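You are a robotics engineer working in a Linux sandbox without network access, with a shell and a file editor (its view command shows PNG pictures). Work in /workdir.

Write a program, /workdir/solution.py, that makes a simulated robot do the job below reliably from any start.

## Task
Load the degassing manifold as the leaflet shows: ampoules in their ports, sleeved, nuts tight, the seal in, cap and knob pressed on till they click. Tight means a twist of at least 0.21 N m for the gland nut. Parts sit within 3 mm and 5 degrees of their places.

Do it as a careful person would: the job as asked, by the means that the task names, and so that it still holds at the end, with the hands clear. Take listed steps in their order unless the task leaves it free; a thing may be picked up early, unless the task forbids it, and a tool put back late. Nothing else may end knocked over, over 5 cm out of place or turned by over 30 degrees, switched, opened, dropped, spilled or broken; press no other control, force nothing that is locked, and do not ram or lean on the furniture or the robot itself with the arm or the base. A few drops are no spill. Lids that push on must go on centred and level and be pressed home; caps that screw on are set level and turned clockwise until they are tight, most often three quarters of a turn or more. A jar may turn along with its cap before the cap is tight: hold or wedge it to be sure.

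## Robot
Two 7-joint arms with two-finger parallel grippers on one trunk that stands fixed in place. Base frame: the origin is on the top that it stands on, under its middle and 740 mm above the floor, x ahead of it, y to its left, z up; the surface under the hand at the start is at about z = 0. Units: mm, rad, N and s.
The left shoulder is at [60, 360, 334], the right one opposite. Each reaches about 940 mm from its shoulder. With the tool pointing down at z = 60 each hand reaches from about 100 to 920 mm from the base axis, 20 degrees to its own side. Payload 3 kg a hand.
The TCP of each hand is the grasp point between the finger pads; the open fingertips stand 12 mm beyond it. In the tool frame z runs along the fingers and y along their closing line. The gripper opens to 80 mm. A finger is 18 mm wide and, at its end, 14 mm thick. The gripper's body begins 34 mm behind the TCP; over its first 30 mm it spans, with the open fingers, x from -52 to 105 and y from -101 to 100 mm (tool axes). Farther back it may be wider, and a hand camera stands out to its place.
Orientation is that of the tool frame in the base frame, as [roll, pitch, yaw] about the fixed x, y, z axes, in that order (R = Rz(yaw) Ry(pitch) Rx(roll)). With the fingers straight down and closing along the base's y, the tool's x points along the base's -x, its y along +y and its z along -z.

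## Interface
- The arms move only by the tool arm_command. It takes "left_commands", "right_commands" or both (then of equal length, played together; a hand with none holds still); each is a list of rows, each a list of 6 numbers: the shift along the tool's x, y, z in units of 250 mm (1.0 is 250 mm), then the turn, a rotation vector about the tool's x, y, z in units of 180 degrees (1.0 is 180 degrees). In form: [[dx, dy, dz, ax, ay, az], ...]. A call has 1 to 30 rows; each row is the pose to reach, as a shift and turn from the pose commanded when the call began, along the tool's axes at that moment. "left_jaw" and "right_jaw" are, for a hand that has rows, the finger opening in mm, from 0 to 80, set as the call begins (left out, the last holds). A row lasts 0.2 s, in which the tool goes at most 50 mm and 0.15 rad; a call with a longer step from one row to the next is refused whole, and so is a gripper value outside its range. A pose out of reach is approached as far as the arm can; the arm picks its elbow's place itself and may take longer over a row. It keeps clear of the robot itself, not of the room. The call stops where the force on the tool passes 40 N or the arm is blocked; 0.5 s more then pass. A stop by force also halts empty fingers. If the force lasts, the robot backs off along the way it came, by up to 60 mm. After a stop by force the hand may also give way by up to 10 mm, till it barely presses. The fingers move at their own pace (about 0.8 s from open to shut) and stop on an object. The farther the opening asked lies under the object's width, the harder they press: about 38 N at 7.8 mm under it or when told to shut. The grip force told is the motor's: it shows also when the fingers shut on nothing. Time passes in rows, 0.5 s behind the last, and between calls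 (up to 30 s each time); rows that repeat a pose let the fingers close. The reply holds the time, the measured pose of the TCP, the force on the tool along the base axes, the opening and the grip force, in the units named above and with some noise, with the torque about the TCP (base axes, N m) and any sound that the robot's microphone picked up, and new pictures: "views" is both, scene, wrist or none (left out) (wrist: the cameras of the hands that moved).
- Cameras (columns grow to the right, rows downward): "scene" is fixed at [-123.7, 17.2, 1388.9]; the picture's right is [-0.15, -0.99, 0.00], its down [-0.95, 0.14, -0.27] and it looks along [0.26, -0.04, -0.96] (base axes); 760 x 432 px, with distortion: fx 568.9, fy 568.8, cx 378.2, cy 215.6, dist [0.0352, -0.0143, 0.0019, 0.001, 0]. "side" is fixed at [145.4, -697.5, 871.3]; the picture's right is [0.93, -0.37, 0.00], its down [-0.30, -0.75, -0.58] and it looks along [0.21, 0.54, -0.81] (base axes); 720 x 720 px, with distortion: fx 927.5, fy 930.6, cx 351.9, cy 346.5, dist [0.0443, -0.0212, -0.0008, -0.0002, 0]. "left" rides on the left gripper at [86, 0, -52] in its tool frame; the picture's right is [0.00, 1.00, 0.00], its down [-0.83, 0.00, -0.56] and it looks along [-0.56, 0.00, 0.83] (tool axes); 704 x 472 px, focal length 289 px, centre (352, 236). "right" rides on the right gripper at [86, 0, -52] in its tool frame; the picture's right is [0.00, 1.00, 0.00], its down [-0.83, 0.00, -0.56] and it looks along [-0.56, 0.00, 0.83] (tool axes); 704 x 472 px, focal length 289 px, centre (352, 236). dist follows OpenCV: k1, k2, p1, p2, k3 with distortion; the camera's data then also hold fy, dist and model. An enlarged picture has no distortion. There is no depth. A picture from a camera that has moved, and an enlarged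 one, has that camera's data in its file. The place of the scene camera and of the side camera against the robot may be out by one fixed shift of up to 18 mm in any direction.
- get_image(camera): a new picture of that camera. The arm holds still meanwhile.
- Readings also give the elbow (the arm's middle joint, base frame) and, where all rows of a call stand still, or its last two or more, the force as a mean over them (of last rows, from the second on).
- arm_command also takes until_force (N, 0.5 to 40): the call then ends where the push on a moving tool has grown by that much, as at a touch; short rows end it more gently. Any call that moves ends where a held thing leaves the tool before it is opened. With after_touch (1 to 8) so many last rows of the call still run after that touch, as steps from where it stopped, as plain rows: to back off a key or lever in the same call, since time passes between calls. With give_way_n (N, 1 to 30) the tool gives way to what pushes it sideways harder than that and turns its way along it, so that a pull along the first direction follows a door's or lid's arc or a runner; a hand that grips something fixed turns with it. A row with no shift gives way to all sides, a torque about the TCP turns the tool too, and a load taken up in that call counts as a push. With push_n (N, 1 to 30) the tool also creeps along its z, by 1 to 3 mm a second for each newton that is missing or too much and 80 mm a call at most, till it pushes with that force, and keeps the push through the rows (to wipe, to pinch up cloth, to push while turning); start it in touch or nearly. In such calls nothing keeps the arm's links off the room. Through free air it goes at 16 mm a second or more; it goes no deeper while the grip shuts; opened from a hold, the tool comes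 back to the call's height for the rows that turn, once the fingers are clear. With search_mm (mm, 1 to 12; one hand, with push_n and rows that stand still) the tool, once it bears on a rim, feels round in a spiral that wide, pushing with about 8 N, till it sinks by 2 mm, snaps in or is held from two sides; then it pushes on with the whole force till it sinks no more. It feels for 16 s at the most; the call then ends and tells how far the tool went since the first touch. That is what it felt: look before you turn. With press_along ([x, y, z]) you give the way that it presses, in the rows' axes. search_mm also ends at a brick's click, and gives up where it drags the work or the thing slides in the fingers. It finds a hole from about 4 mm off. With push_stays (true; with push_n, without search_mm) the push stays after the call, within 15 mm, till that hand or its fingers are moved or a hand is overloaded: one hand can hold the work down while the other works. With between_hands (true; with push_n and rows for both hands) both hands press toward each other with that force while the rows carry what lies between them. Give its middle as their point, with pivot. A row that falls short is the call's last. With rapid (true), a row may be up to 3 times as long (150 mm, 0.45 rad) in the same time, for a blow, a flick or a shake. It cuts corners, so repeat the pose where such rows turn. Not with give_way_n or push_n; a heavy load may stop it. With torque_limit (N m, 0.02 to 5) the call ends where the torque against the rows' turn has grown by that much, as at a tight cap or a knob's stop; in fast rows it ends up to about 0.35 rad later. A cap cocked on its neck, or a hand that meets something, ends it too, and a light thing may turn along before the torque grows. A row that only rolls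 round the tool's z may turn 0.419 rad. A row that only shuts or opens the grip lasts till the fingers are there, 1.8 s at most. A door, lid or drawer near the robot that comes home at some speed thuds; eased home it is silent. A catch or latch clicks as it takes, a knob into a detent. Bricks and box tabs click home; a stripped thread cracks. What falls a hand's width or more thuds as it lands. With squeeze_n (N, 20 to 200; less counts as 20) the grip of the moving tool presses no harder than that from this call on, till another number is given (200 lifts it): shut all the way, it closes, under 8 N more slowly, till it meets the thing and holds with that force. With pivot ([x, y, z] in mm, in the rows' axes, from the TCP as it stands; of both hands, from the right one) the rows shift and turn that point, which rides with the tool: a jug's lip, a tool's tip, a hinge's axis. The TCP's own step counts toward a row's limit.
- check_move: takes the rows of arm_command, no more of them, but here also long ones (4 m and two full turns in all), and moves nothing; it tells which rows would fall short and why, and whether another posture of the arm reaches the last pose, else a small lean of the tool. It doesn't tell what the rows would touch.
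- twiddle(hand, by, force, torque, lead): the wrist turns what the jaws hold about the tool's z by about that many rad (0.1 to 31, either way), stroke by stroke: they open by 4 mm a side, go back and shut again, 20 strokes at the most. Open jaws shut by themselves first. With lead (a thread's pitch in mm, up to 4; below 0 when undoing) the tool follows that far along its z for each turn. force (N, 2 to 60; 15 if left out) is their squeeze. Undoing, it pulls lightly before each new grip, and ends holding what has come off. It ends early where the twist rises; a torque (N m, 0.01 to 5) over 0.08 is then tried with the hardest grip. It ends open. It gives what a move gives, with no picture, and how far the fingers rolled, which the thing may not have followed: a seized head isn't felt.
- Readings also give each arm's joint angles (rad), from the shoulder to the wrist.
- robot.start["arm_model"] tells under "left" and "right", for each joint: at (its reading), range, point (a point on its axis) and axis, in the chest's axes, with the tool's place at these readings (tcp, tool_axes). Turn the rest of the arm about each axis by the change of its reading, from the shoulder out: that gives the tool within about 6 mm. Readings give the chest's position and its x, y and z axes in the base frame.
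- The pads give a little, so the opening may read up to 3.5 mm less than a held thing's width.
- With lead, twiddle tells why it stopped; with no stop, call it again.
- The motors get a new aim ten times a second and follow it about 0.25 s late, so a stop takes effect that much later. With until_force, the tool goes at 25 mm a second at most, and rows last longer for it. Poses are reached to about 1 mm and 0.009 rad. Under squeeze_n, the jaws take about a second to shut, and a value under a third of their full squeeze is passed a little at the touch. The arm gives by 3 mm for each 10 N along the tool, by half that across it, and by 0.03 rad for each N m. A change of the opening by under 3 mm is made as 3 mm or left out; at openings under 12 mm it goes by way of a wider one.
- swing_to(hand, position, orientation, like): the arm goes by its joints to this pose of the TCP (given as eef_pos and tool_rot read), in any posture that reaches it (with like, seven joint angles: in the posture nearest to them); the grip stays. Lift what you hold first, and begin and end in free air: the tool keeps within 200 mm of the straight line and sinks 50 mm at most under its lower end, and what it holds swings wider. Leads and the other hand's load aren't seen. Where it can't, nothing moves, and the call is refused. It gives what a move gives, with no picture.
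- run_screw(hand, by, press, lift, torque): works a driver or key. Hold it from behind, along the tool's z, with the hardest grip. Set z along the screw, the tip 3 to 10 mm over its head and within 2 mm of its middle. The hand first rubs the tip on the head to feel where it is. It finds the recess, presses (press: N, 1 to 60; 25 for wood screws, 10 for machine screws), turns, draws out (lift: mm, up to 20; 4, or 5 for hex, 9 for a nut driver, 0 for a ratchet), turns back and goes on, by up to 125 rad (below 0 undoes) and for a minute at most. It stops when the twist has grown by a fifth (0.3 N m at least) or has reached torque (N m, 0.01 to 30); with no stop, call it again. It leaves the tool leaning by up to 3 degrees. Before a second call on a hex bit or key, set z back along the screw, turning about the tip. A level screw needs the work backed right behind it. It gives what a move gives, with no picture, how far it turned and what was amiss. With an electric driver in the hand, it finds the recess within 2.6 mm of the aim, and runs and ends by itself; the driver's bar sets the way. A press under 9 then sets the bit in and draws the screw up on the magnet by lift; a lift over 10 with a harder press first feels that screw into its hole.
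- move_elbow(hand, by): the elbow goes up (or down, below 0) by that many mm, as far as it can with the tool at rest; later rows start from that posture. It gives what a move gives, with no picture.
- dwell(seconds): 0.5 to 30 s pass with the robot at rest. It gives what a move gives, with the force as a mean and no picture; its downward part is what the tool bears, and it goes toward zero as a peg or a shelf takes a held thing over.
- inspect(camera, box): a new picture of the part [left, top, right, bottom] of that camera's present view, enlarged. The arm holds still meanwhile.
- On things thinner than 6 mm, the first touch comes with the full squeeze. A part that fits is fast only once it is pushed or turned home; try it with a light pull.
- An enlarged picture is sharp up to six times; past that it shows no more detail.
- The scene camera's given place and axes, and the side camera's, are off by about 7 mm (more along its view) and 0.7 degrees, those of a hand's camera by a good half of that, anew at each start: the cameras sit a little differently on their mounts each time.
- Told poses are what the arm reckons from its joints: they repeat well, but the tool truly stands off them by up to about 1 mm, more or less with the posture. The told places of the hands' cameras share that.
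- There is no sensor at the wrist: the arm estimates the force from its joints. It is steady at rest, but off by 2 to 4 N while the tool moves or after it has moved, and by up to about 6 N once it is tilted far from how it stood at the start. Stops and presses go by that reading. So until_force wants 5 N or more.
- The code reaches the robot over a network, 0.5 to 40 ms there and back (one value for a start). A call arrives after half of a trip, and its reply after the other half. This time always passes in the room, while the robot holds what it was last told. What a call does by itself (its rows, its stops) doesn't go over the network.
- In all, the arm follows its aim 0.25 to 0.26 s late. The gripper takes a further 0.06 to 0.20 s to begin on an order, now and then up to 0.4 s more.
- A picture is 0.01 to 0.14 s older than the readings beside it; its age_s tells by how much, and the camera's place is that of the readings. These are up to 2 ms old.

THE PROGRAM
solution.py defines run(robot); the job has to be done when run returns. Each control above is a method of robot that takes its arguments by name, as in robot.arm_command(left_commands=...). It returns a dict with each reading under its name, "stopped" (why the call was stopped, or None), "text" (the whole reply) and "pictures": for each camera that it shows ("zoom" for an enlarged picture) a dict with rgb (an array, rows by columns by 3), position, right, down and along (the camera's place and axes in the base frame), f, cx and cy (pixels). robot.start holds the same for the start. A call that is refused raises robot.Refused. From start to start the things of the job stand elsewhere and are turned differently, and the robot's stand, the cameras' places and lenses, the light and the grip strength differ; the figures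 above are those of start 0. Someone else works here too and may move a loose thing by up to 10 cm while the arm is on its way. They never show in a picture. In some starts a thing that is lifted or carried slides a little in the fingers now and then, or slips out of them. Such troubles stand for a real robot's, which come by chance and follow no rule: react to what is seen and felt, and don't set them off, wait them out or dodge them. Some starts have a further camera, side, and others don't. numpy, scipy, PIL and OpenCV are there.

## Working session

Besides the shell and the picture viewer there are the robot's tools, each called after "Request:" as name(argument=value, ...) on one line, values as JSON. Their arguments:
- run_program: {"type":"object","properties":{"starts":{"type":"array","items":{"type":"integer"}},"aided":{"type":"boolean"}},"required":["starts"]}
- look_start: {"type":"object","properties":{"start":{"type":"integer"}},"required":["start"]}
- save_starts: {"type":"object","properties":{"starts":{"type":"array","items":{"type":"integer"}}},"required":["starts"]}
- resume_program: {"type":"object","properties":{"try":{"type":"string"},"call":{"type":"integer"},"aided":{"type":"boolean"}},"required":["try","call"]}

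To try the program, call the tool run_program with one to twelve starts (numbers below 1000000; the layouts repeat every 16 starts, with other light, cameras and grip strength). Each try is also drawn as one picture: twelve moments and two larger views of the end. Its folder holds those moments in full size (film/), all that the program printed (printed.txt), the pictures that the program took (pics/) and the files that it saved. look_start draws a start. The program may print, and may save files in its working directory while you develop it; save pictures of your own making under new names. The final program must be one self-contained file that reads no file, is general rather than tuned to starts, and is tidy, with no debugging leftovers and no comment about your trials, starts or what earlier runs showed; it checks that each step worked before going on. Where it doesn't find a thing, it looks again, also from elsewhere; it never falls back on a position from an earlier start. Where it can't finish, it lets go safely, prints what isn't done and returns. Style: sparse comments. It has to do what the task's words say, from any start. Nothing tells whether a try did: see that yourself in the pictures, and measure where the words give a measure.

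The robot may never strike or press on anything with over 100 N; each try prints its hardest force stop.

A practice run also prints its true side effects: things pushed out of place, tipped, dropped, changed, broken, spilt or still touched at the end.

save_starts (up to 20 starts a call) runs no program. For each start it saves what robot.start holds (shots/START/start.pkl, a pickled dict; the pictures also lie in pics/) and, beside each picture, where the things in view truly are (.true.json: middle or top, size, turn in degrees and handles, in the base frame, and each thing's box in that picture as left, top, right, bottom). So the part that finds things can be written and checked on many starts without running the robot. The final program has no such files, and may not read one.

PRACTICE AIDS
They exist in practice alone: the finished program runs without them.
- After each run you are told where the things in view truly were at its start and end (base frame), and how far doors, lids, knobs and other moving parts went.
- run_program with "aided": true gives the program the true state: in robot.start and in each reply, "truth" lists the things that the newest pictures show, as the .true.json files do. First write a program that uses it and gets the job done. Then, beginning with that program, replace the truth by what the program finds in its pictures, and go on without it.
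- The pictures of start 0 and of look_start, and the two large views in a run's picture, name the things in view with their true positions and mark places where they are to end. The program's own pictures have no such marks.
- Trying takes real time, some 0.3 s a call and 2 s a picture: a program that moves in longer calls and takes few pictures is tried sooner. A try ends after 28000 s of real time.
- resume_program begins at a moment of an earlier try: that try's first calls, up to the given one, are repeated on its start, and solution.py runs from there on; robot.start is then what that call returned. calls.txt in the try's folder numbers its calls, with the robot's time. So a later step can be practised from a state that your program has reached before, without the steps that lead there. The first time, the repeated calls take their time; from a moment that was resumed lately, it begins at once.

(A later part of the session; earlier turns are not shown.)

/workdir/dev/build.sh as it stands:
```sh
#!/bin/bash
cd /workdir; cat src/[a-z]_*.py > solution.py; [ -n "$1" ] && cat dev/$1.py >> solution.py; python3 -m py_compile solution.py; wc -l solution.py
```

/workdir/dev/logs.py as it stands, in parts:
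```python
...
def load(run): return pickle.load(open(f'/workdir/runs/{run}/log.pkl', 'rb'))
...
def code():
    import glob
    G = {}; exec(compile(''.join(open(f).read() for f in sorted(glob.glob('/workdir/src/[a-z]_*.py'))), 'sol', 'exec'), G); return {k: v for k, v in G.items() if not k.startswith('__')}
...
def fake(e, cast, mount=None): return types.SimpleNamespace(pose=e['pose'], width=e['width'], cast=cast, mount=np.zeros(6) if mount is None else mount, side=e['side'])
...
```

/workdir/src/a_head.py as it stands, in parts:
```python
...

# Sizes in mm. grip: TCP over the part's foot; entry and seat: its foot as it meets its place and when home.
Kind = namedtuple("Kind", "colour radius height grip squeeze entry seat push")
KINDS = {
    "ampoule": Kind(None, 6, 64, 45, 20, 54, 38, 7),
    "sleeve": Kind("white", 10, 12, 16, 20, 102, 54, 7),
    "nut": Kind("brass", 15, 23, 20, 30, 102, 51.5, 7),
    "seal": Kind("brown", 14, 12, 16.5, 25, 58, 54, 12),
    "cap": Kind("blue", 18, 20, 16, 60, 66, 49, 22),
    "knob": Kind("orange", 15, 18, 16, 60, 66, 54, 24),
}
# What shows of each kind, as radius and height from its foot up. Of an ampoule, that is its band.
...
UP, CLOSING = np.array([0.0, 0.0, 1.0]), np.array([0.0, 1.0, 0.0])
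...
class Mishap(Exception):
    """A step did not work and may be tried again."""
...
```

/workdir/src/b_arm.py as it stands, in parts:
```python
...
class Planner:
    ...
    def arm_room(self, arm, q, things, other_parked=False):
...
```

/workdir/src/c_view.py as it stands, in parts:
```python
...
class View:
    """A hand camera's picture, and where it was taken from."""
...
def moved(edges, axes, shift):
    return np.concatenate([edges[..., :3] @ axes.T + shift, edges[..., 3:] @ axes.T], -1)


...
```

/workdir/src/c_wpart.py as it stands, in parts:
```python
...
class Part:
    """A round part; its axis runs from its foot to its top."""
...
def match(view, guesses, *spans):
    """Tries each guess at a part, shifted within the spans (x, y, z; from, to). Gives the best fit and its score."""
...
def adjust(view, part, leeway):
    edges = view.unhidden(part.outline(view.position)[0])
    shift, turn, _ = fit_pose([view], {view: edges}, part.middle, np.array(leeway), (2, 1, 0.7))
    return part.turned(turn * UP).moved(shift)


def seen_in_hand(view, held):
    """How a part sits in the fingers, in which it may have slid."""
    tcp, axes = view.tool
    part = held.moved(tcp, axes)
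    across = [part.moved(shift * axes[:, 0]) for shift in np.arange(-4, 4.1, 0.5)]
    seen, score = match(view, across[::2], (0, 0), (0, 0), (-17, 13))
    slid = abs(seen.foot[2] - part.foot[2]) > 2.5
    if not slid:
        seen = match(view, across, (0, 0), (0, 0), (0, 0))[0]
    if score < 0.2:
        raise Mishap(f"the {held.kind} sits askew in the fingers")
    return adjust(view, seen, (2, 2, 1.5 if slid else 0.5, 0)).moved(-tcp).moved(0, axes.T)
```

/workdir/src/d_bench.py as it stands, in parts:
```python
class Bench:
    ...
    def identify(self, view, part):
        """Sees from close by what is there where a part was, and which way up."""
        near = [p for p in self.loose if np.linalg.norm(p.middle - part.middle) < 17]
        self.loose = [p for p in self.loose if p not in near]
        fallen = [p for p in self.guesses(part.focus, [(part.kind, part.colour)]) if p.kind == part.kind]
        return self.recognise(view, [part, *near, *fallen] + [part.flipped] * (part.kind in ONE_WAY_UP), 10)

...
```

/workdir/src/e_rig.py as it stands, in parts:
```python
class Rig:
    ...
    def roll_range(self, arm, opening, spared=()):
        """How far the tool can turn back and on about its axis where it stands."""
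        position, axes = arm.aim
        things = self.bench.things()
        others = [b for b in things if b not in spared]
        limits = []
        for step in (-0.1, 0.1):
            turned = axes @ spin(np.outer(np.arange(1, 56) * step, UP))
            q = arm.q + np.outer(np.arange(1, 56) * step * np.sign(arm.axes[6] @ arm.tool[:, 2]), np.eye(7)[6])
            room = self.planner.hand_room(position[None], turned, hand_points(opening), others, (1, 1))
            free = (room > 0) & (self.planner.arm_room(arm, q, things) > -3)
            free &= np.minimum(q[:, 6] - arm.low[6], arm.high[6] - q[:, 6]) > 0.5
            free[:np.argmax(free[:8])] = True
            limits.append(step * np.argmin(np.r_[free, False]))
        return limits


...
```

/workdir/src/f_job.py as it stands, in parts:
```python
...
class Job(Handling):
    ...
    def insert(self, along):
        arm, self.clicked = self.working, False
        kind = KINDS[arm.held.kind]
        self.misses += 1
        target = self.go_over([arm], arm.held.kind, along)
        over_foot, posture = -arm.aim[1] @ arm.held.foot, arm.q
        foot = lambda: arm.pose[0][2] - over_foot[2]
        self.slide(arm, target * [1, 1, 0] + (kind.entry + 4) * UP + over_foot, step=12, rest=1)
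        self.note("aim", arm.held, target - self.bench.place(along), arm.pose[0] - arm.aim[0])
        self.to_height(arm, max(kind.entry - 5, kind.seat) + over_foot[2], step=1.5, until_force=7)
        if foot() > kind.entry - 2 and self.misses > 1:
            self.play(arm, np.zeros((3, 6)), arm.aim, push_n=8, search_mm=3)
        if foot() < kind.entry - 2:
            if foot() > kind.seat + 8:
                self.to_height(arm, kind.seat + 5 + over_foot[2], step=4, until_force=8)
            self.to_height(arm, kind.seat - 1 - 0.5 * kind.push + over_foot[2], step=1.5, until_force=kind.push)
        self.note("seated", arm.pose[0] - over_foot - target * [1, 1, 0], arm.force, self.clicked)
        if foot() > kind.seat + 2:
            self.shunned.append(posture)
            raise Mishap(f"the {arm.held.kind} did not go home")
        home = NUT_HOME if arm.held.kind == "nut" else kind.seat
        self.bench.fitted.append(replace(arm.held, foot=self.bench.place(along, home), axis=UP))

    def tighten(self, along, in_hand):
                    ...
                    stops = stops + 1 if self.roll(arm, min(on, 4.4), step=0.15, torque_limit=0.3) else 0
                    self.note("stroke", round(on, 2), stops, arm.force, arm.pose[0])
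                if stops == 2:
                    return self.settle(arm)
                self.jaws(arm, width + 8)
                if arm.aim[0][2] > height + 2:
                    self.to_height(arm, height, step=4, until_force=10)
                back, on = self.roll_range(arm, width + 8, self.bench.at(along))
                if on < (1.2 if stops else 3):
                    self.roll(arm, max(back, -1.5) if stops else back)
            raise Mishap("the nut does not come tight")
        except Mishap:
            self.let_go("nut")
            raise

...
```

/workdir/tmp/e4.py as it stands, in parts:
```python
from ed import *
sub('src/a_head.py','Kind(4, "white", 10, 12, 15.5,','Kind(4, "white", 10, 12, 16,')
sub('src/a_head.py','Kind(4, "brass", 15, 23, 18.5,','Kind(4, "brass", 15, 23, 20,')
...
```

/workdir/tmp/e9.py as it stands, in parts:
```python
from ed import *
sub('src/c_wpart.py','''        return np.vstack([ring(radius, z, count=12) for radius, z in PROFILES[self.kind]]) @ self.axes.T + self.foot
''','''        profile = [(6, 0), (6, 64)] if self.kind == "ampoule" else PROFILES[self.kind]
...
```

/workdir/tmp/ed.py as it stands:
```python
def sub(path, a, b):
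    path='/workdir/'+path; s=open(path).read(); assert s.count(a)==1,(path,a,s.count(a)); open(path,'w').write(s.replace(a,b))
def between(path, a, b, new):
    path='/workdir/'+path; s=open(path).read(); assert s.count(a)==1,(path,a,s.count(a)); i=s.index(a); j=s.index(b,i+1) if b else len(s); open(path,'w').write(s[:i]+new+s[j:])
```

```bash
cd /workdir && grep -E "== load|MISHAP|free|put" runs/039_start58/out.txt | cut -c1-170 | head -70 | awk '{print}' | tail -48; awk '$1>=650 && $1<=690' runs/039_start58/out.txt | cut -c1-200 | grep -v swing
```

```text
21 22.4 MISHAP calibrate 0 there is no place to look from
79 135.1 free <brass nut [  35.  -152.9    0. ] [0. 0. 1.]> <left cost 2.7 at [  37. -152.   71.] z [-0.29 -0.08 -0.96] y [ 0.26 -0.97  0.  ] open 46.0>
97 168.4 put <brass nut [ 360.8 -150.     0. ] [0. 0. 1.]> <left cost 1.0 at [ 362. -150.   70.] z [-0.3   0.   -0.96] y [-0. -1.  0.] open 45.3>
97 168.4 free <white sleeve [ 94.8 221.9   0. ] [0. 0. 1.]> <right cost 3.2 at [ 98. 220.  71.] z [-0.59  0.34 -0.73] y [0.5  0.87 0.  ] open 36.0>
111 183.3 MISHAP clear_corners 0 the right arm cannot get there
111 183.3 free <white sleeve [ 94.8 221.9   0. ] [0. 0. 1.]> <right cost 3.9 at [ 97. 220.  71.] z [-0.35  0.26 -0.9 ] y [-0.61 -0.79  0.  ] open 36.0>
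121 200.2 MISHAP clear_corners 1 the part slipped out of the fingers
124 206.2 free <brown seal [153.6 464.3   0. ] [0. 0. 1.]> <left cost 4.4 at [157. 468.  71.] z [-0.55 -0.55 -0.62] y [-0.71  0.71  0.  ] open 56.0>
142 245.9 put <brown seal [ 435.8 -175.     0. ] [0. 0. 1.]> <left cost 1.5 at [ 431. -176.   71.] z [ 0.76  0.2  -0.62] y [ 0.26 -0.97  0.  ] open 43.0>
142 245.9 free <white sleeve [ 93.3 233.7   0. ] [0. 0. 1.]> <left cost 5.1 at [ 94. 229.  71.] z [-0.1   0.74 -0.66] y [0.99 0.13 0.  ] open 36.0>
159 272.6 put <white sleeve [285.8 -50.    0. ] [0. 0. 1.]> <left cost 1.7 at [288. -54.  71.] z [-0.38  0.65 -0.66] y [0.87 0.5  0.  ] open 35.8>
159 272.6 free <white sleeve [129.  263.7   0. ] [0. 0. 1.]> <right cost 2.6 at [112. 244.  75.] z [-0.43  0.66 -0.62] y [0.79 0.61 0.09] open 80>
176 307.3 put <white sleeve [110.8 -25.    0. ] [0. 0. 1.]> <right cost 1.5 at [116. -25.  75.] z [-0.78  0.   -0.62] y [0. 1. 0.] open 35.8>
176 307.3 == load ampoule green 93 0 cpu 217.0
196 330.9 == load ampoule red 31 0 cpu 218.4
216 352.8 == load ampoule yellow -31 0 cpu 219.4
235 373.1 == load ampoule blue -93 0 cpu 220.2
254 394.1 == load sleeve white 93 0 cpu 221.0
273 418.4 == load sleeve white 31 0 cpu 222.3
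293 445.2 == load sleeve white -31 0 cpu 223.9
293 445.2 free <white sleeve [356.2 530.3   0. ] [0. 0. 1.]> <left cost 1.8 at [358. 531.  71.] z [-0.26 -0.15 -0.96] y [-0.5   0.87  0.  ] open 36.0>
310 472.9 put <white sleeve [285.8 -50.    0. ] [0. 0. 1.]> <left cost 0.8 at [287. -52.  70.] z [-0.15  0.26 -0.96] y [0.87 0.5  0.  ] open 36.5>
330 499.6 == load sleeve white -93 0 cpu 228.1
330 499.6 free <white sleeve [410.6 416.1   0. ] [0. 0. 1.]> <left cost 1.7 at [412. 416.  71.] z [-0.29  0.04 -0.96] y [0.13 0.99 0.  ] open 36.0>
347 526.4 put <white sleeve [285.8 -50.    0. ] [0. 0. 1.]> <left cost 0.7 at [287. -51.  70.] z [-0.15  0.26 -0.96] y [0.87 0.5  0.  ] open 36.5>
367 552.7 == load nut brass 93 0 cpu 231.9
448 655.4 == load nut brass 31 0 cpu 234.4
615 813.6 MISHAP load 0 the nut does not come tight
615 813.6 == load nut brass 31 1 cpu 237.2
653 882.2 == load nut brass -31 0 cpu 238.0
653 882.2 free <brass nut [ 188.2 -193.5    0. ] [0. 0. 1.]> <left cost 1.1 at [ 188. -194.   75.] z [ 0.  0. -1.] y [ 0.87 -0.5   0.  ] open 46.0>
663 897.6 MISHAP load 0 the nut was not in the fingers
664 898.8 == load nut brass -31 1 cpu 239.0
664 898.8 free <brass nut [ 233.1 -100.5    0. ] [0. 0. 1.]> <left cost 1.3 at [ 233. -101.   75.] z [ 0.  0. -1.] y [ 0.87 -0.5   0.  ] open 46.0>
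679 918.9 put <brass nut [335.8 -25.    0. ] [0. 0. 1.]> <left cost 1.8 at [336. -25.  73.] z [ 0.  0. -1.] y [ 0.5  -0.87  0.  ] open 45.3>
733 998.4 == load nut brass -93 0 cpu 243.8
733 998.4 free <brass nut [ 260.1 -165.6    0. ] [0. 0. 1.]> <left cost 1.1 at [ 260. -166.   75.] z [ 0.  0. -1.] y [ 0.87 -0.5   0.  ] open 46.0>
749 1022.6 put <brass nut [335.8 -25.    0. ] [0. 0. 1.]> <left cost 1.8 at [336. -25.  73.] z [ 0.  0. -1.] y [ 0.5  -0.87  0.  ] open 46.4>
802 1104.3 == load seal brown 155 0 cpu 247.0
822 1130.0 == load cap blue 155 0 cpu 249.0
822 1130.0 free <blue cap [418.7 561.9   0. ] [0. 0. 1.]> <left cost 0.9 at [420. 563.  71.] z [-0.26 -0.15 -0.96] y [-0.5   0.87  0.  ] open 52.0>
841 1161.7 put <blue cap [335.8 -50.    0. ] [0. 0. 1.]> <left cost 0.8 at [338. -51.  70.] z [-0.29  0.08 -0.96] y [0.26 0.97 0.  ] open 51.3>
861 1188.9 == load knob orange -155 0 cpu 253.6
653 882.2 verify 0.7391606962624913
653 882.2 == load nut brass -31 0 cpu 238.0
653 882.2 free <brass nut [ 188.2 -193.5    0. ] [0. 0. 1.]> <left cost 1.1 at [ 188. -194.   75.] z [ 0.  0. -1.] y [ 0.87 -0.5   0.  ] open 46.0>
658 890.4 approach <brass nut [ 188.2 -193.5    0. ] [0. 0. 1.]> <brass nut [ 187.1 -193.3    0. ] [0. 0. 1.]> <left cost 1.1 at [ 187. -193.   75.] z [ 0.  0. -1.] y [ 0.87 -0.5   0.  ] open 46.0>
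663 897.6 MISHAP load 0 the nut was not in the fingers
664 898.8 == load nut brass -31 1 cpu 239.0
664 898.8 free <brass nut [ 233.1 -100.5    0. ] [0. 0. 1.]> <left cost 1.3 at [ 233. -101.   75.] z [ 0.  0. -1.] y [ 0.87 -0.5   0.  ] open 46.0>
667 901.2 approach <brass nut [ 233.1 -100.5    0. ] [0. 0. 1.]> <brass nut [234.2 -99.5   0. ] [0. 0. 1.]> <left cost 1.3 at [ 234. -100.   75.] z [ 0.  0. -1.] y [ 0.87 -0.5   0.  ] open 46.0>
672 908.2 picked <brass nut [ 0.1  0.  19.8] [-0. -0. -1.]> 29.3
679 918.9 put <brass nut [335.8 -25.    0. ] [0. 0. 1.]> <left cost 1.8 at [336. -25.  73.] z [ 0.  0. -1.] y [ 0.5  -0.87  0.  ] open 45.3>
679 918.9 gaze [ 230.   -102.55   12.  ] 280 [('nut', 'brass')]
686 929.5 approach <brass nut [334.4 -24.8   0. ] [0. 0. 1.]> <brass nut [335.2 -25.4   0. ] [0. 0. 1.]> <right cost 3.0 at [335. -25.  75.] z [ 0.  0. -1.] y [-0.26  0.97  0.  ] open 46.0>
```

```bash
cd /workdir && cat > tmp/drift.py <<'E'
import sys; sys.path.insert(0,'/workdir/dev')
from logs import *
for run in sys.argv[1:]:
    L=load(run); last=None
    for e in L:
        if e['step'] and e['step'][0][0]=='nut':
            if e['by']=='go_over': last=e
            if e['by']=='verify': print(run,e['side'][0],e['step'][0][2],last['q'],e['q'])
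E
python3 tmp/drift.py 039_start57 039_start74 039_start55 039_start62 039_start49; awk '$1>=408 && $1<=430' runs/039_start57/calls.txt | head -3; ls runs/039_start57 runs/039_start58/pics | head -20
```

```text
039_start57 r 93 [ 1.01  0.83  0.35  1.35 -0.3   1.01 -0.68] [ 1.05  0.83  0.28  1.36 -0.25  0.98 -0.1 ]
039_start57 r 31 [ 1.24  0.61 -0.01  1.68  0.01  0.85  0.44] [ 1.09  0.63  0.17  1.68 -0.13  0.84 -0.09]
039_start57 r -31 [ 1.16  0.45  0.04  1.95 -0.02  0.74 -1.14] [ 1.08  0.48  0.13  1.95 -0.09  0.73 -1.26]
039_start57 r -93 [ 1.12  0.31  0.04  2.17 -0.02  0.65 -1.19] [ 0.69  0.38  0.46  2.17 -0.27  0.65 -2.51]
039_start74 r 93 [ 0.68  0.76  0.75  1.67 -0.62  0.96 -0.69] [ 0.57  0.88  0.91  1.65 -0.8   1.02 -1.83]
039_start74 r 31 [ 1.27  0.44  0.01  1.97 -0.01  0.74  0.5 ] [ 1.14  0.46  0.15  1.97 -0.1   0.72  0.06]
039_start74 r -31 [1.25 0.3  0.   2.2  0.   0.65 0.47] [ 0.66  0.38  0.59  2.19 -0.34  0.65 -1.48]
039_start74 r -93 [ 1.22  0.16 -0.01  2.41 -0.    0.57  0.43] [ 0.25  0.32  0.93  2.39 -0.46  0.6  -2.63]
039_start55 l 93 [ 0.99  0.27  0.04  2.25 -0.01  0.63 -1.05] [ 1.3   0.3  -0.26  2.25  0.13  0.6   0.31]
039_start55 l 31 [ 1.06  0.39  0.03  2.04 -0.02  0.71 -0.99] [ 1.38  0.43 -0.29  2.04  0.19  0.69  0.57]
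039_start55 l -31 [ 1.1   0.54  0.04  1.81 -0.03  0.8  -1.2 ] [ 1.37  0.57 -0.26  1.81  0.2   0.78  0.33]
039_start55 l -93 [ 1.15  0.7   0.03  1.52 -0.03  0.92 -0.91] [ 0.98  0.73  0.24  1.53 -0.2   0.91 -1.53]
039_start62 l 93 [ 1.06  0.26 -0.03  2.25  0.01  0.62 -0.81] [ 1.31  0.3  -0.27  2.25  0.14  0.61  0.4 ]
039_start62 r 31 [ 0.61 -0.25  0.    2.92  0.01  0.46 -0.18] [ 0.54 -0.21  0.08  2.93  0.04  0.42 -0.1 ]
039_start62 l -31 [ 1.1   0.53  0.04  1.81 -0.03  0.8  -1.2 ] [ 1.35  0.56 -0.23  1.81  0.17  0.78  0.28]
039_start62 l -93 [ 1.17  0.7   0.    1.53  0.    0.92 -1.19] [ 1.37  0.73 -0.24  1.52  0.21  0.92  0.33]
039_start49 r 93 [ 1.19  0.51  0.03  1.85 -0.02  0.78  0.44] [ 0.92  0.56  0.32  1.84 -0.24  0.78 -0.39]
039_start49 r 31 [ 1.14  0.37  0.04  2.08 -0.02  0.69 -0.9 ] [ 0.73  0.43  0.45  2.08 -0.29  0.69 -2.38]
039_start49 l -31 [ 0.84 -0.27 -0.02  2.94 -0.02  0.47 -1.52] [ 0.59 -0.24  0.27  2.95  0.15  0.43 -1.24]
039_start49 l -93 [ 0.99 -0.13 -0.06  2.79 -0.02  0.48 -0.9 ] [ 0.74 -0.1   0.2   2.8   0.05  0.44 -1.67]
408 550.2 s arm_command
409 551.9 s arm_command
410 554.6 s arm_command
runs/039_start57:
calls.txt
film
film.png
log.pkl
out.txt
pics
printed.txt
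solution.py

runs/039_start58/pics:
000_left.json
000_left.png
000_right.json
000_right.png
000_scene.json
000_scene.png
000_side.json
000_side.png
005_left.json
```

```bash
cd /workdir && cat > tmp/inh.py <<'E'
import sys; sys.path.insert(0,'/workdir/dev')
from logs import *
g=types.SimpleNamespace(**code()); UP=g.UP
def new(view, held):
    tcp, axes = view.tool
    part = held.moved(tcp, axes)
    seen, score = g.match(view, [part], (0, 0), (0, 0), (-17, 13))
    slid = abs(seen.foot[2] - part.foot[2]) > 2
    if not slid:
        seen, score = g.match(view, [part.moved(shift * axes[:, 0]) for shift in np.arange(-3, 3.1, 0.5)], (0, 0), (0, 0), (0, 0))
    return g.adjust(view, seen, (0.3, 0.3, 2, 0) if slid else (2, 2, 0.5, 0)).moved(-tcp).moved(0, axes.T),score
S=[]
for run in sys.argv[1:]:
    for e in load(run):
        if e['by']=='go_over' and e['held']:
            pic=dict(e['pic'],rgb=cv2.imdecode(e['pic']['rgb'],1)); v=g.View(pic,fake(e,e['cast'],e['mount'])); h=g.Part(*e['held'])
            a=g.seen_in_hand(v,h); b,s=new(v,h); S.append(s)
            if abs(a.foot-b.foot).max()>0.4 or abs(a.foot-h.foot).max()>1.5 or s<0.5: print(run,e['n'],h.kind,h.foot,a.foot,b.foot,round(float(s),2))
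print(len(S),np.sort(S)[:5])
E
python3 tmp/inh.py $(cd runs; ls -d 036_* 039_*)
```

```text
036_start35 64 ampoule [-0.4  -0.05 45.1 ] [-0.55 -0.01 45.03] [-0.55 -0.01 45.03] 0.23
036_start35 83 ampoule [-0.16 -0.11 44.9 ] [-1.18 -0.16 44.86] [-1.18 -0.16 44.86] 0.2
036_start35 102 ampoule [ 0.53  0.05 45.2 ] [ 0.8  -0.03 45.1 ] [ 0.8  -0.03 45.1 ] 0.26
036_start35 122 ampoule [ 0.27  0.01 44.6 ] [ 0.59  0.12 44.48] [ 0.59  0.12 44.48] 0.31
036_start35 161 sleeve [ 0.32  0.02 16.  ] [-0.27 -0.01 15.96] [-0.27 -0.01 15.96] 0.49
036_start35 180 sleeve [-0.15  0.02 16.  ] [-0.56  0.02 16.  ] [-0.56  0.02 16.  ] 0.48
036_start35 200 sleeve [ 0.3   0.02 15.8 ] [-0.4   0.13 15.92] [-0.4   0.13 15.92] 0.38
036_start35 218 nut [-0.21  0.02 19.7 ] [-0.42  0.14 19.77] [-0.42  0.14 19.77] 0.43
036_start35 313 nut [ 0.7   0.04 20.4 ] [ 0.53  0.15 20.38] [ 0.53  0.15 20.38] 0.37
036_start35 364 nut [ 0.13  0.01 19.7 ] [ 0.01  0.14 19.8 ] [ 0.01  0.14 19.8 ] 0.46
036_start35 434 cap [ 0.14 -0.02 15.9 ] [-0.16 -0.04 15.6 ] [-0.16 -0.04 15.6 ] 0.42
036_start35 455 knob [-0.03  0.01 15.6 ] [-0.18  0.09 15.67] [-0.18  0.09 15.67] 0.49
036_start39 100 ampoule [-0.08  0.05 44.8 ] [ 0.83  0.05 44.6 ] [ 0.83  0.05 44.6 ] 0.28
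036_start39 119 ampoule [ 0.32  0.01 45.1 ] [ 0.34 -0.05 44.96] [ 0.34 -0.05 44.96] 0.2
036_start39 138 ampoule [ 0.14 -0.05 44.6 ] [ 0.75 -0.08 44.43] [ 0.75 -0.08 44.43] 0.25
036_start39 157 ampoule [ 0.4   0.05 45.4 ] [ 0.91  0.03 45.25] [ 0.91  0.03 45.25] 0.2
036_start39 177 sleeve [-0.22  0.01 16.2 ] [-0.51 -0.01 16.35] [-0.51 -0.01 16.35] 0.46
036_start39 196 sleeve [-0.67 -0.   15.7 ] [-1.18 -0.09 15.84] [-1.18 -0.09 15.84] 0.41
036_start39 219 sleeve [-0.07  0.   15.5 ] [-0.31 -0.1  15.66] [-0.31 -0.1  15.66] 0.48
036_start39 255 sleeve [ 0.47 -0.02 15.9 ] [-0.37 -0.14 16.04] [-0.37 -0.14 16.04] 0.37
036_start39 275 nut [ 0.05 -0.02 20.4 ] [-0.06 -0.09 20.4 ] [-0.06 -0.09 20.4 ] 0.44
036_start39 325 nut [-0.12 -0.04 20.1 ] [-0.2  -0.1  20.03] [-0.2  -0.1  20.03] 0.32
036_start39 392 nut [-0.17  0.01 19.9 ] [-0.28 -0.06 19.93] [-0.28 -0.06 19.93] 0.32
036_start39 461 nut [-0.42  0.01 19.9 ] [-0.59 -0.06 19.94] [-0.59 -0.06 19.94] 0.4
036_start39 563 knob [-0.13  0.03 15.9 ] [-0.28 -0.01 15.99] [-0.28 -0.01 15.99] 0.46
036_start40 81 ampoule [ 0.17  0.05 44.8 ] [-0.77  0.12 44.74] [-0.77  0.12 44.74] 0.2
036_start40 100 ampoule [-0.24  0.05 45.3 ] [-0.21  0.03 45.19] [-0.21  0.03 45.19] 0.21
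036_start40 119 ampoule [ 0.71  0.05 44.6 ] [ 0.75  0.05 44.48] [ 0.75  0.05 44.48] 0.25
036_start40 139 ampoule [ 0.11 -0.05 44.8 ] [ 0.12 -0.   44.71] [ 0.12 -0.   44.71] 0.26
036_start40 180 sleeve [-0.29  0.   16.  ] [-0.41 -0.05 16.02] [-0.41 -0.05 16.02] 0.37
036_start40 199 sleeve [-0.33 -0.01 16.4 ] [-1.52 -0.15 16.25] [-1.52 -0.15 16.25] 0.42
036_start40 219 sleeve [-0.04  0.01 16.2 ] [-0.4  -0.07 16.23] [-0.4  -0.07 16.23] 0.46
036_start40 239 nut [ 0.06 -0.02 19.9 ] [-0.14 -0.05 19.85] [-0.14 -0.05 19.85] 0.37
036_start40 290 nut [ 0.27  0.04 19.7 ] [ 0.16  0.05 19.56] [ 0.16  0.05 19.56] 0.37
036_start40 341 nut [-0.26 -0.   19.9 ] [-0.15 -0.06 19.96] [-0.15 -0.06 19.96] 0.45
036_start40 387 nut [-0.12 -0.04 20.3 ] [ 0.01 -0.08 20.33] [ 0.01 -0.08 20.33] 0.41
036_start40 478 knob [ 0.27 -0.01 16.1 ] [-0.09 -0.01 16.03] [-0.09 -0.01 16.03] 0.47
036_start42 217 ampoule [ 0.04  0.05 44.5 ] [ 0.96 -0.04 44.36] [ 0.96 -0.04 44.36] 0.35
036_start42 237 ampoule [-0.36 -0.05 44.8 ] [-0.01 -0.15 44.69] [-0.01 -0.15 44.69] 0.24
036_start42 256 ampoule [ 0.01 -0.11 45.1 ] [ 0.84 -0.3  44.98] [ 0.84 -0.3  44.98] 0.36
036_start42 275 ampoule [-0.09  0.11 45.  ] [ 0.34 -0.06 44.89] [ 0.34 -0.06 44.89] 0.34
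036_start42 294 sleeve [ 0.35 -0.02 15.8 ] [-0.11 -0.27 15.93] [-0.11 -0.27 15.93] 0.39
036_start42 316 sleeve [-0.11 -0.01 15.6 ] [-0.19 -0.23 15.68] [-0.19 -0.23 15.68] 0.41
036_start42 353 sleeve [ 0.04  0.01 16.3 ] [-0.07 -0.14 16.41] [-0.07 -0.14 16.41] 0.36
036_start42 390 sleeve [ 0.2   0.01 15.9 ] [-0.19 -0.18 15.98] [-0.19 -0.18 15.98] 0.3
036_start42 425 nut [ 0.36  0.02 20.3 ] [ 0.01 -0.16 20.28] [ 0.01 -0.16 20.28] 0.46
036_start42 525 nut [ 0.01  0.04 20.  ] [-0.07 -0.16 20.04] [-0.07 -0.16 20.04] 0.42
036_start42 599 nut [-0.22  0.02 19.8 ] [-0.   -0.18 19.9 ] [-0.   -0.18 19.9 ] 0.34
036_start42 668 nut [ 0.12  0.04 19.9 ] [ 0.16 -0.16 20.01] [ 0.16 -0.16 20.01] 0.43
036_start45 50 ampoule [ 0.07 -0.02 45.3 ] [-0.03  0.12 45.22] [-0.03  0.12 45.22] 0.26
036_start45 69 ampoule [ 0.17 -0.05 44.9 ] [-0.04  0.13 44.81] [-0.04  0.13 44.81] 0.21
036_start45 88 ampoule [ 0.52 -0.05 45.3 ] [ 0.4  -0.   45.19] [ 0.4  -0.   45.19] 0.31
036_start45 108 ampoule [ 0.15  0.05 45.  ] [ 0.24  0.   44.89] [ 0.24  0.   44.89] 0.25
036_start45 129 sleeve [-0.22 -0.01 15.8 ] [-0.95  0.16 15.82] [-0.95  0.16 15.82] 0.43
036_start45 149 sleeve [-0.8 -0.  15.9] [-1.12  0.16 15.88] [-1.12  0.16 15.88] 0.48
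036_start45 169 sleeve [ 0.01 -0.   15.7 ] [-0.61  0.11 15.66] [-0.61  0.11 15.66] 0.37
036_start45 189 sleeve [-0.41  0.   16.2 ] [-0.27  0.15 16.2 ] [-0.27  0.15 16.2 ] 0.35
036_start45 208 nut [-0.16 -0.02 19.7 ] [-0.37  0.11 19.73] [-0.37  0.11 19.73] 0.4
036_start45 260 nut [-0.01 -0.   20.  ] [ 0.13 -0.09 20.1 ] [ 0.13 -0.09 20.1 ] 0.35
036_start45 310 nut [ 0.45 -0.02 19.7 ] [ 0.69 -0.05 19.78] [ 0.69 -0.05 19.78] 0.31
036_start45 356 nut [-0.23 -0.   20.1 ] [-0.72 -0.04 20.09] [-0.72 -0.04 20.09] 0.4
036_start45 444 knob [ 0.34  0.01 16.2 ] [ 0.2  -0.01 16.3 ] [ 0.2  -0.01 16.3 ] 0.48
036_start58 170 ampoule [ 0.38  0.11 44.6 ] [ 0.63  0.15 44.48] [ 0.63  0.15 44.48] 0.25
036_start58 190 ampoule [-0.05  0.05 45.  ] [ 0.09  0.12 44.88] [ 0.09  0.12 44.88] 0.29
036_start58 209 ampoule [-0.16  0.11 44.9 ] [ 0.33  0.22 44.81] [ 0.33  0.22 44.81] 0.3
036_start58 228 ampoule [ 0.16 -0.02 44.7 ] [ 0.44 -0.01 44.59] [ 0.44 -0.01 44.59] 0.36
036_start58 269 sleeve [ 0.43  0.   15.8 ] [-0.14 -0.03 15.84] [-0.14 -0.03 15.84] 0.49
036_start58 306 sleeve [-0.09 -0.01 15.8 ] [-0.09 -0.1  15.85] [-0.09 -0.1  15.85] 0.45
036_start58 343 sleeve [ 0.32 -0.   16.5 ] [-0.07 -0.07 16.53] [-0.07 -0.07 16.53] 0.43
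036_start58 362 nut [ 0.48  0.01 20.  ] [ 0.52 -0.05 20.01] [ 0.52 -0.05 20.01] 0.46
036_start58 464 nut [-0.32  0.02 20.5 ] [-0.31 -0.05 20.41] [-0.31 -0.05 20.41] 0.38
036_start58 537 nut [ 0.03  0.01 19.8 ] [-0.12 -0.02 19.8 ] [-0.12 -0.02 19.8 ] 0.42
039_start49 99 ampoule [ 0.22  0.02 44.7 ] [ 0.7  -0.11 44.6 ] [ 0.7  -0.11 44.6 ] 0.34
039_start49 118 ampoule [-0.07 -0.05 45.1 ] [ 0.48 -0.04 45.02] [ 0.48 -0.04 45.02] 0.24
039_start49 137 ampoule [ 0.32 -0.05 45.  ] [ 0.99 -0.09 44.87] [ 0.99 -0.09 44.87] 0.34
039_start49 156 ampoule [ 0.15  0.05 45.1 ] [ 0.61  0.11 44.99] [ 0.61  0.11 44.99] 0.34
039_start49 195 sleeve [-0.27  0.02 15.3 ] [-0.2  -0.02 15.44] [-0.2  -0.02 15.44] 0.32
039_start49 213 sleeve [ 0.14 -0.01 15.7 ] [-0.17 -0.04 15.78] [-0.17 -0.04 15.78] 0.33
039_start49 233 sleeve [-0.04 -0.01 16.3 ] [-0.96  0.07 16.33] [-0.96  0.07 16.33] 0.38
039_start49 253 nut [ 0.11 -0.03 20.  ] [ 0.39 -0.11 20.04] [ 0.39 -0.11 20.04] 0.44
039_start49 305 nut [ 0.13 -0.02 20.1 ] [ 0.33 -0.07 20.15] [ 0.33 -0.07 20.15] 0.5
039_start49 356 nut [-0.24 -0.02 19.9 ] [-0.05  0.04 19.9 ] [-0.05  0.04 19.9 ] 0.41
039_start49 402 nut [-0.08  0.01 20.4 ] [ 0.01  0.08 20.39] [ 0.01  0.08 20.39] 0.38
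039_start49 512 knob [ 0.12  0.01 15.9 ] [-0.12  0.05 15.99] [-0.12  0.05 15.99] 0.48
039_start50 185 ampoule [ 0.32 -0.02 44.9 ] [ 0.37 -0.05 44.81] [ 0.37 -0.05 44.81] 0.22
039_start50 204 ampoule [ 0.34 -0.05 45.3 ] [ 0.39 -0.17 45.21] [ 0.39 -0.17 45.21] 0.21
039_start50 223 ampoule [-0.35 -0.05 45.1 ] [ 0.3  -0.12 45.  ] [ 0.3  -0.12 45.  ] 0.23
039_start50 242 ampoule [ 0.11  0.05 44.9 ] [ 0.35  0.11 44.83] [ 0.35  0.11 44.83] 0.23
039_start50 282 sleeve [-0.1 -0.  16.1] [-1.25 -0.12 15.92] [-1.25 -0.12 15.92] 0.47
039_start50 343 nut [-0.49 -0.01 20.1 ] [-0.71 -0.08 19.97] [-0.71 -0.08 19.97] 0.4
039_start50 394 nut [-0.42 -0.02 20.3 ] [-0.31 -0.12 20.14] [-0.31 -0.12 20.14] 0.37
039_start50 440 nut [-0.   -0.04 20.4 ] [-0.34 -0.19 20.17] [-0.34 -0.19 20.17] 0.41
039_start50 492 nut [ 0.21 -0.   19.6 ] [-0.   -0.01 19.55] [-0.   -0.01 19.55] 0.28
039_start50 540 seal [-0.21  0.01 16.7 ] [-0.75  0.02 16.58] [-0.75  0.02 16.58] 0.49
039_start50 581 knob [ 0.13  0.01 15.9 ] [ 0.21  0.02 15.85] [ 0.21  0.02 15.85] 0.5
039_start55 123 ampoule [ 0.25 -0.01 45.2 ] [ 0.52 -0.03 45.1 ] [ 0.52 -0.03 45.1 ] 0.23
039_start55 142 ampoule [-0.09  0.05 45.1 ] [-0.07 -0.01 45.02] [-0.07 -0.01 45.02] 0.28
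039_start55 161 ampoule [ 0.1  -0.11 45.  ] [ 0.79 -0.19 44.87] [ 0.79 -0.19 44.87] 0.34
039_start55 180 ampoule [ 0.6   0.05 45.3 ] [ 0.01 -0.18 45.18] [ 0.01 -0.18 45.18] 0.35
039_start55 295 nut [ 0.07  0.01 20.2 ] [-0.33  0.07 20.21] [-0.33  0.07 20.21] 0.37
039_start55 345 nut [ 0.11  0.02 19.9 ] [-0.15  0.1  19.92] [-0.15  0.1  19.92] 0.4
039_start55 412 nut [-0.05  0.01 20.3 ] [-0.18  0.1  20.2 ] [-0.18  0.1  20.2 ] 0.37
039_start55 506 nut [-0.11  0.02 19.5 ] [-0.14  0.07 19.52] [-0.14  0.07 19.52] 0.43
039_start55 590 knob [-0.31 -0.01 16.  ] [-0.65  0.08 16.04] [-0.65  0.08 16.04] 0.46
039_start57 97 ampoule [ 0.16  0.02 45.1 ] [ 0.5   0.15 45.03] [ 0.5   0.15 45.03] 0.23
039_start57 116 ampoule [ 0.05  0.05 44.8 ] [ 0.44  0.11 44.71] [ 0.44  0.11 44.71] 0.21
039_start57 135 ampoule [ 0.14  0.05 45.8 ] [ 2.66  0.19 57.15] [ 0.18  0.06 59.42] 0.35
039_start57 144 ampoule [ 2.66  0.19 57.15] [ 2.94  0.3  57.08] [ 2.94  0.3  57.08] 0.48
039_start57 153 ampoule [ 2.94  0.3  57.08] [ 3.16  0.26 57.  ] [ 3.16  0.26 57.  ] 0.37
039_start57 162 ampoule [ 3.16  0.26 57.  ] [ 3.27  0.26 56.94] [ 3.27  0.26 56.94] 0.36
039_start57 187 ampoule [ 0.23  0.02 45.  ] [ 0.15  0.05 44.91] [ 0.15  0.05 44.91] 0.23
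039_start57 206 ampoule [-0.02 -0.05 45.2 ] [-2.81 -0.14 45.23] [-2.81 -0.14 45.23] 0.2
039_start57 225 sleeve [ 0.23 -0.02 16.5 ] [-0.3   0.03 16.47] [-0.3   0.03 16.47] 0.47
039_start57 341 sleeve [ 0.29  0.   15.8 ] [-0.17  0.06 19.11] [ 0.26  0.05 18.81] 0.51
039_start57 360 nut [ 0.04 -0.01 19.7 ] [-0.1   0.   19.62] [-0.1   0.   19.62] 0.39
039_start57 407 nut [-0.29 -0.02 19.7 ] [-0.67  0.07 19.63] [-0.67  0.07 19.63] 0.5
039_start57 612 nut [ 0.17  0.01 19.6 ] [-0.21  0.08 19.54] [-0.21  0.08 19.54] 0.47
039_start57 663 nut [-0.18  0.   19.8 ] [-0.65  0.07 19.69] [-0.65  0.07 19.69] 0.47
039_start57 753 cap [ 0.18  0.02 15.52] [ 1.61  0.04 15.61] [ 1.61  0.04 15.61] 0.24
039_start58 189 ampoule [ 0.29 -0.05 44.7 ] [ 0.7  -0.05 44.61] [ 0.7  -0.05 44.61] 0.31
039_start58 209 ampoule [ 0.19  0.05 44.8 ] [ 0.56  0.16 44.7 ] [ 0.56  0.16 44.7 ] 0.34
039_start58 228 ampoule [-0.12  0.05 44.9 ] [ 0.1   0.15 44.8 ] [ 0.1   0.15 44.8 ] 0.39
039_start58 247 ampoule [ 0.09 -0.05 45.2 ] [ 0.66  0.05 45.08] [ 0.66  0.05 45.08] 0.29
039_start58 266 sleeve [-0.32  0.02 16.1 ] [-0.3   0.08 16.24] [-0.3   0.08 16.24] 0.47
039_start58 360 sleeve [ 0.07  0.01 16.4 ] [-0.48  0.07 16.46] [-0.48  0.07 16.46] 0.46
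039_start58 379 nut [ 0.11  0.02 19.3 ] [ 0.34  0.07 19.41] [ 0.34  0.07 19.41] 0.32
039_start58 461 nut [ 0.16 -0.02 20.  ] [-0.1  -0.01 19.96] [-0.1  -0.01 19.96] 0.33
039_start58 695 nut [ 0.23  0.04 19.8 ] [ 0.7   0.12 19.85] [ 0.7   0.12 19.85] 0.4
039_start58 763 nut [ 0.45  0.01 19.7 ] [-0.01  0.05 19.77] [-0.01  0.05 19.77] 0.4
039_start60 162 ampoule [-0.02 -0.05 45.  ] [ 0.31 -0.25 44.88] [ 0.31 -0.25 44.88] 0.26
039_start60 181 ampoule [ 0.07  0.05 44.8 ] [ 0.56 -0.27 44.67] [ 0.56 -0.27 44.67] 0.23
039_start60 200 ampoule [ 0.48 -0.05 45.2 ] [ 0.6  -0.08 45.07] [ 0.6  -0.08 45.07] 0.23
039_start60 219 ampoule [ 0.11 -0.05 45.4 ] [ 0.32 -0.06 45.27] [ 0.32 -0.06 45.27] 0.21
039_start60 239 sleeve [-0.26 -0.02 16.  ] [-0.34 -0.12 16.07] [-0.34 -0.12 16.07] 0.45
039_start60 259 sleeve [ 0.17  0.01 16.3 ] [-0.18 -0.07 16.39] [-0.18 -0.07 16.39] 0.42
039_start60 279 sleeve [ 0.19  0.01 16.4 ] [ 0.14 -0.11 16.43] [ 0.14 -0.11 16.43] 0.47
039_start60 299 sleeve [ 0.23  0.01 15.8 ] [ 0.42  0.1  15.89] [ 0.42  0.1  15.89] 0.42
039_start60 320 nut [-0.44  0.01 19.4 ] [-0.28 -0.05 19.44] [-0.28 -0.05 19.44] 0.44
039_start60 367 nut [-0.14 -0.04 19.5 ] [-0.   -0.13 19.54] [-0.   -0.13 19.54] 0.44
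039_start60 417 nut [ 0.15 -0.   20.  ] [ 0.2  -0.06 19.95] [ 0.2  -0.06 19.95] 0.45
039_start60 469 nut [ 0.24 -0.01 20.3 ] [ 0.32  0.01 20.19] [ 0.32  0.01 20.19] 0.34
039_start62 98 ampoule [ 0.15  0.02 45.3 ] [ 0.39 -0.16 45.21] [ 0.39 -0.16 45.21] 0.21
039_start62 117 ampoule [-0.03  0.02 44.7 ] [ 0.12 -0.04 44.63] [ 0.12 -0.04 44.63] 0.21
039_start62 136 ampoule [-0.24  0.05 45.2 ] [-0.01  0.03 45.1 ] [-0.01  0.03 45.1 ] 0.24
039_start62 155 ampoule [ 0.34  0.11 45.1 ] [ 2.41  0.03 50.62] [ 0.38  0.12 52.03] 0.28
039_start62 259 nut [-0.31 -0.06 20.3 ] [ 0.27 -0.28 20.16] [ 0.27 -0.28 20.16] 0.39
039_start62 310 nut [ 0.15 -0.02 19.9 ] [ 0.14  0.16 19.97] [ 0.14  0.16 19.97] 0.48
039_start62 374 nut [ 0.09  0.03 20.1 ] [ 0.13 -0.08 19.91] [ 0.13 -0.08 19.91] 0.37
039_start62 441 nut [ 0.34  0.01 20.1 ] [ 0.79 -0.16 19.98] [ 0.79 -0.16 19.98] 0.37
039_start62 490 seal [ 0.23 -0.02 16.1 ] [ 0.   -0.22 16.06] [ 0.   -0.22 16.06] 0.39
039_start62 508 cap [-0.18  0.02 16.1 ] [-0.28 -0.19 15.86] [-0.28 -0.19 15.86] 0.44
039_start62 545 knob [-0.14  0.01 16.3 ] [ 1.76 -0.09 16.34] [-0.13 -0.06 18.34] 0.45
039_start62 551 knob [ 1.76 -0.09 16.34] [ 1.82 -0.11 16.37] [ 1.82 -0.11 16.37] 0.06
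039_start62 559 knob [ 1.82 -0.11 16.37] [-1.3  -0.2  19.88] [ 1.97 -0.18 16.34] 0.21
039_start74 140 ampoule [-0.24  0.11 45.  ] [-0.    0.06 44.89] [-0.    0.06 44.89] 0.25
039_start74 160 ampoule [ 0.34 -0.05 45.1 ] [ 0.38 -0.21 44.99] [ 0.38 -0.21 44.99] 0.24
039_start74 179 ampoule [-0.45 -0.05 44.6 ] [ 0.15 -0.31 44.45] [ 0.15 -0.31 44.45] 0.28
039_start74 198 ampoule [ 0.12 -0.11 44.9 ] [ 0.53 -0.41 44.76] [ 0.53 -0.41 44.76] 0.26
039_start74 218 sleeve [-0.22  0.01 15.4 ] [-0.94 -0.08 15.48] [-0.94 -0.08 15.48] 0.44
039_start74 238 sleeve [-0.02 -0.02 16.4 ] [-0.72 -0.15 18.94] [ 1.99  0.01 16.3 ] 0.17
039_start74 278 sleeve [ 0.08  0.01 15.7 ] [-0.76 -0.08 15.75] [-0.76 -0.08 15.75] 0.48
039_start74 315 sleeve [-0.4   0.02 15.9 ] [-1.12 -0.06 15.94] [-1.12 -0.06 15.94] 0.33
039_start74 334 nut [ 0.29  0.04 20.3 ] [ 0.12 -0.06 20.24] [ 0.12 -0.06 20.24] 0.33
039_start74 416 nut [-0.35 -0.04 19.6 ] [ 0.19 -0.14 19.56] [ 0.19 -0.14 19.56] 0.4
039_start74 638 nut [-0.26  0.02 19.9 ] [-0.69 -0.1  19.86] [-0.69 -0.1  19.86] 0.42
039_start74 710 nut [ 0.02  0.02 19.8 ] [-0.44 -0.14 19.83] [-0.44 -0.14 19.83] 0.42
214 [0.06 0.17 0.2  0.2  0.2 ]
```

```bash
cd /workdir && python3 - <<'E'
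import sys; sys.path.insert(0,'tmp')
from ed import *
between('tmp/inh.py','def new(','S=[]','''def new(view, held):
    tcp, axes = view.tool
    part = held.moved(tcp, axes)
    seen, score = g.match(view, [part], (0, 0), (0, 0), (-17, 13))
    slid = abs(seen.foot[2] - part.foot[2]) > 1.3
    seen = g.adjust(view, seen, (0.3, 0.3, 2, 0)) if slid else g.adjust(view, part, (1, 1, 0.4, 0))
    return seen.moved(-tcp).moved(0, axes.T),score
''')
sub('tmp/inh.py',"abs(a.foot-b.foot).max()>0.4 or abs(a.foot-h.foot).max()>1.5 or s<0.5","abs(a.foot-b.foot).max()>0.5 or s<0.2")
E
python3 tmp/inh.py $(cd runs; ls -d 036_* 039_*)
```

```text
036_start35 83 ampoule [-0.16 -0.11 44.9 ] [-1.18 -0.16 44.86] [-0.13 -0.13 44.85] 0.2
036_start39 100 ampoule [-0.08  0.05 44.8 ] [ 0.83  0.05 44.6 ] [ 0.29  0.01 44.75] 0.2
036_start40 81 ampoule [ 0.17  0.05 44.8 ] [-0.77  0.12 44.74] [ 0.16 -0.02 44.72] 0.25
036_start42 217 ampoule [ 0.04  0.05 44.5 ] [ 0.96 -0.04 44.36] [ 0.44  0.04 44.51] 0.25
039_start57 135 ampoule [ 0.14  0.05 45.8 ] [ 2.66  0.19 57.15] [ 0.18  0.06 59.42] 0.35
039_start57 206 ampoule [-0.02 -0.05 45.2 ] [-2.81 -0.14 45.23] [-0.67 -0.03 45.05] 0.36
039_start57 753 cap [ 0.18  0.02 15.52] [ 1.61  0.04 15.61] [ 0.21  0.04 17.08] 0.57
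039_start62 155 ampoule [ 0.34  0.11 45.1 ] [ 2.41  0.03 50.62] [ 0.38  0.12 52.03] 0.28
039_start62 545 knob [-0.14  0.01 16.3 ] [ 1.76 -0.09 16.34] [-0.13 -0.06 18.34] 0.45
039_start62 551 knob [ 1.76 -0.09 16.34] [ 1.82 -0.11 16.37] [ 1.82 -0.12 16.36] 0.06
039_start62 559 knob [ 1.82 -0.11 16.37] [-1.3  -0.2  19.88] [ 1.94 -0.17 16.36] 0.23
039_start74 238 sleeve [-0.02 -0.02 16.4 ] [-0.72 -0.15 18.94] [-0.06 -0.1  18.43] 0.52
214 [0.06 0.2  0.2  0.2  0.2 ]
```

```bash
cd /workdir && python3 - <<'E'
import sys; sys.path.insert(0,'tmp')
from ed import *
between('src/c_wpart.py','def seen_in_hand(',None,'''def seen_in_hand(view, held):
    """How a part sits in the fingers, along which it may have slid."""
    tcp, axes = view.tool
    part = held.moved(tcp, axes)
    seen, score = match(view, [part], (0, 0), (0, 0), (-17, 13))
    if score < 0.1:
        raise Mishap(f"the {held.kind} sits askew in the fingers")
    slid = abs(seen.foot[2] - part.foot[2]) > 1.3
    seen = adjust(view, seen, (0.3, 0.3, 2, 0)) if slid else adjust(view, part, (1, 1, 0.4, 0))
    return seen.moved(-tcp).moved(0, axes.T)


''')
sub('src/a_head.py','''# Sizes in mm. grip: TCP over the part's foot; entry and seat: its foot as it meets its place and when home.
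Kind = namedtuple("Kind", "colour radius height grip squeeze entry seat push")
KINDS = {
    "ampoule": Kind(None, 6, 64, 45, 20, 54, 38, 7),
    "sleeve": Kind("white", 10, 12, 16, 20, 102, 54, 7),
    "nut": Kind("brass", 15, 23, 20, 30, 102, 51.5, 7),
    "seal": Kind("brown", 14, 12, 16.5, 25, 58, 54, 12),
    "cap": Kind("blue", 18, 20, 16, 60, 66, 49, 22),
    "knob": Kind("orange", 15, 18, 16, 60, 66, 54, 24),
}''','''# Sizes in mm. grip: TCP over the part's foot; entry and seat: its foot as it meets its place and when home;
# doubt: how far over its seat it may read and yet be let go.
Kind = namedtuple("Kind", "colour radius height grip squeeze entry seat doubt push")
KINDS = {
    "ampoule": Kind(None, 6, 64, 45, 20, 54, 38, 6, 7),
    "sleeve": Kind("white", 10, 12, 16, 20, 102, 54, 4, 7),
    "nut": Kind("brass", 15, 23, 20, 30, 102, 51.5, 2.5, 7),
    "seal": Kind("brown", 14, 12, 16.5, 25, 58, 54, 2, 12),
    "cap": Kind("blue", 18, 20, 16, 60, 66, 49, 4, 22),
    "knob": Kind("orange", 15, 18, 16, 60, 66, 54, 4, 24),
}''')
sub('src/f_job.py','if foot() > kind.seat + 2:','if foot() > kind.seat + kind.doubt and not self.clicked:')
sub('src/e_rig.py','''        others = [b for b in things if b not in spared]
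        limits = []
''','''        others = [b for b in things if b not in spared]
        least, limits = min(self.planner.arm_room(arm, arm.q[None], things)[0], 0) - 3, []
''')
sub('src/e_rig.py','(self.planner.arm_room(arm, q, things) > -3)','(self.planner.arm_room(arm, q, things) > least)')
sub('src/f_job.py','''                if on < (1.2 if stops else 3):
''','''                if on - back < 0.35:
                    self.shunned.append(arm.q)
                    raise Mishap("there is no room to turn the nut")
                if on < (1.2 if stops else 3):
''')
E
awk '$1>=653 && $1<=664' runs/039_start58/out.txt | cut -c1-200; ls runs/039_start58/pics | grep -E "^6[3-6]" | grep png; cat dev/showlog.py
```

```text
653 882.2 verify 0.7391606962624913
653 882.2 == load nut brass -31 0 cpu 238.0
653 882.2 free <brass nut [ 188.2 -193.5    0. ] [0. 0. 1.]> <left cost 1.1 at [ 188. -194.   75.] z [ 0.  0. -1.] y [ 0.87 -0.5   0.  ] open 46.0>
654 885.6   swing True right [ 370. -330.  550.] [ 0.1  -0.72  0.    2.16  0.    1.7   0.1 ]
655 888.5   swing True left [ 188. -194.  125.] [ 1.34  0.37  0.    2.16  0.    0.61 -0.75]
656 889.4   swing True left [ 188. -194.   75.] [ 1.34  0.48  0.    2.15  0.    0.51 -0.75]
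658 890.4 approach <brass nut [ 188.2 -193.5    0. ] [0. 0. 1.]> <brass nut [ 187.1 -193.3    0. ] [0. 0. 1.]> <left cost 1.1 at [ 187. -193.   75.] z [ 0.  0. -1.] y [ 0.87 -0.5   0.  ] open 46.0>
663 897.6 MISHAP load 0 the nut was not in the fingers
664 898.8 == load nut brass -31 1 cpu 239.0
664 898.8 free <brass nut [ 233.1 -100.5    0. ] [0. 0. 1.]> <left cost 1.3 at [ 233. -101.   75.] z [ 0.  0. -1.] y [ 0.87 -0.5   0.  ] open 46.0>
664_zoom.png
import pickle,sys,glob
sys.path.insert(0,'/workdir/dev')
from mont import mont
import cv2,numpy as np
R=sys.argv[1]; L=pickle.load(open(R+'/log.pkl','rb'))
idx=eval(sys.argv[2]) if len(sys.argv)>2 else range(len(L))
ims=[]
for i in idx:
    im=np.ascontiguousarray(L[i]['pic']['rgb'][:,:,::-1]); cv2.putText(im,f"{i} {L[i]['tag']}",(5,22),0,0.7,(0,255,255),2); ims.append(im)
mont(ims,'/workdir/tmp/a.png',int(sys.argv[3]) if len(sys.argv)>3 else 3,float(sys.argv[4]) if len(sys.argv)>4 else 0.65)
```

```bash
cd /workdir && bash dev/build.sh log && (python3 dev/mock.py n 0 7 & python3 dev/mock.py n 9 12; wait) 2>&1 | tail
cp -r src /tmp/src_v3
```

```text
1638 solution.py
0 True sim 653 cpu 24 mishaps 0 gazes 0 free 3 sweep 0 events 0
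9 True sim 722 cpu 39 mishaps 1 gazes 0 free 6 sweep 0 events 0
7 True sim 715 cpu 38 mishaps 0 gazes 0 free 6 sweep 0 events 0
12 True sim 669 cpu 31 mishaps 0 gazes 0 free 4 sweep 0 events 0
```

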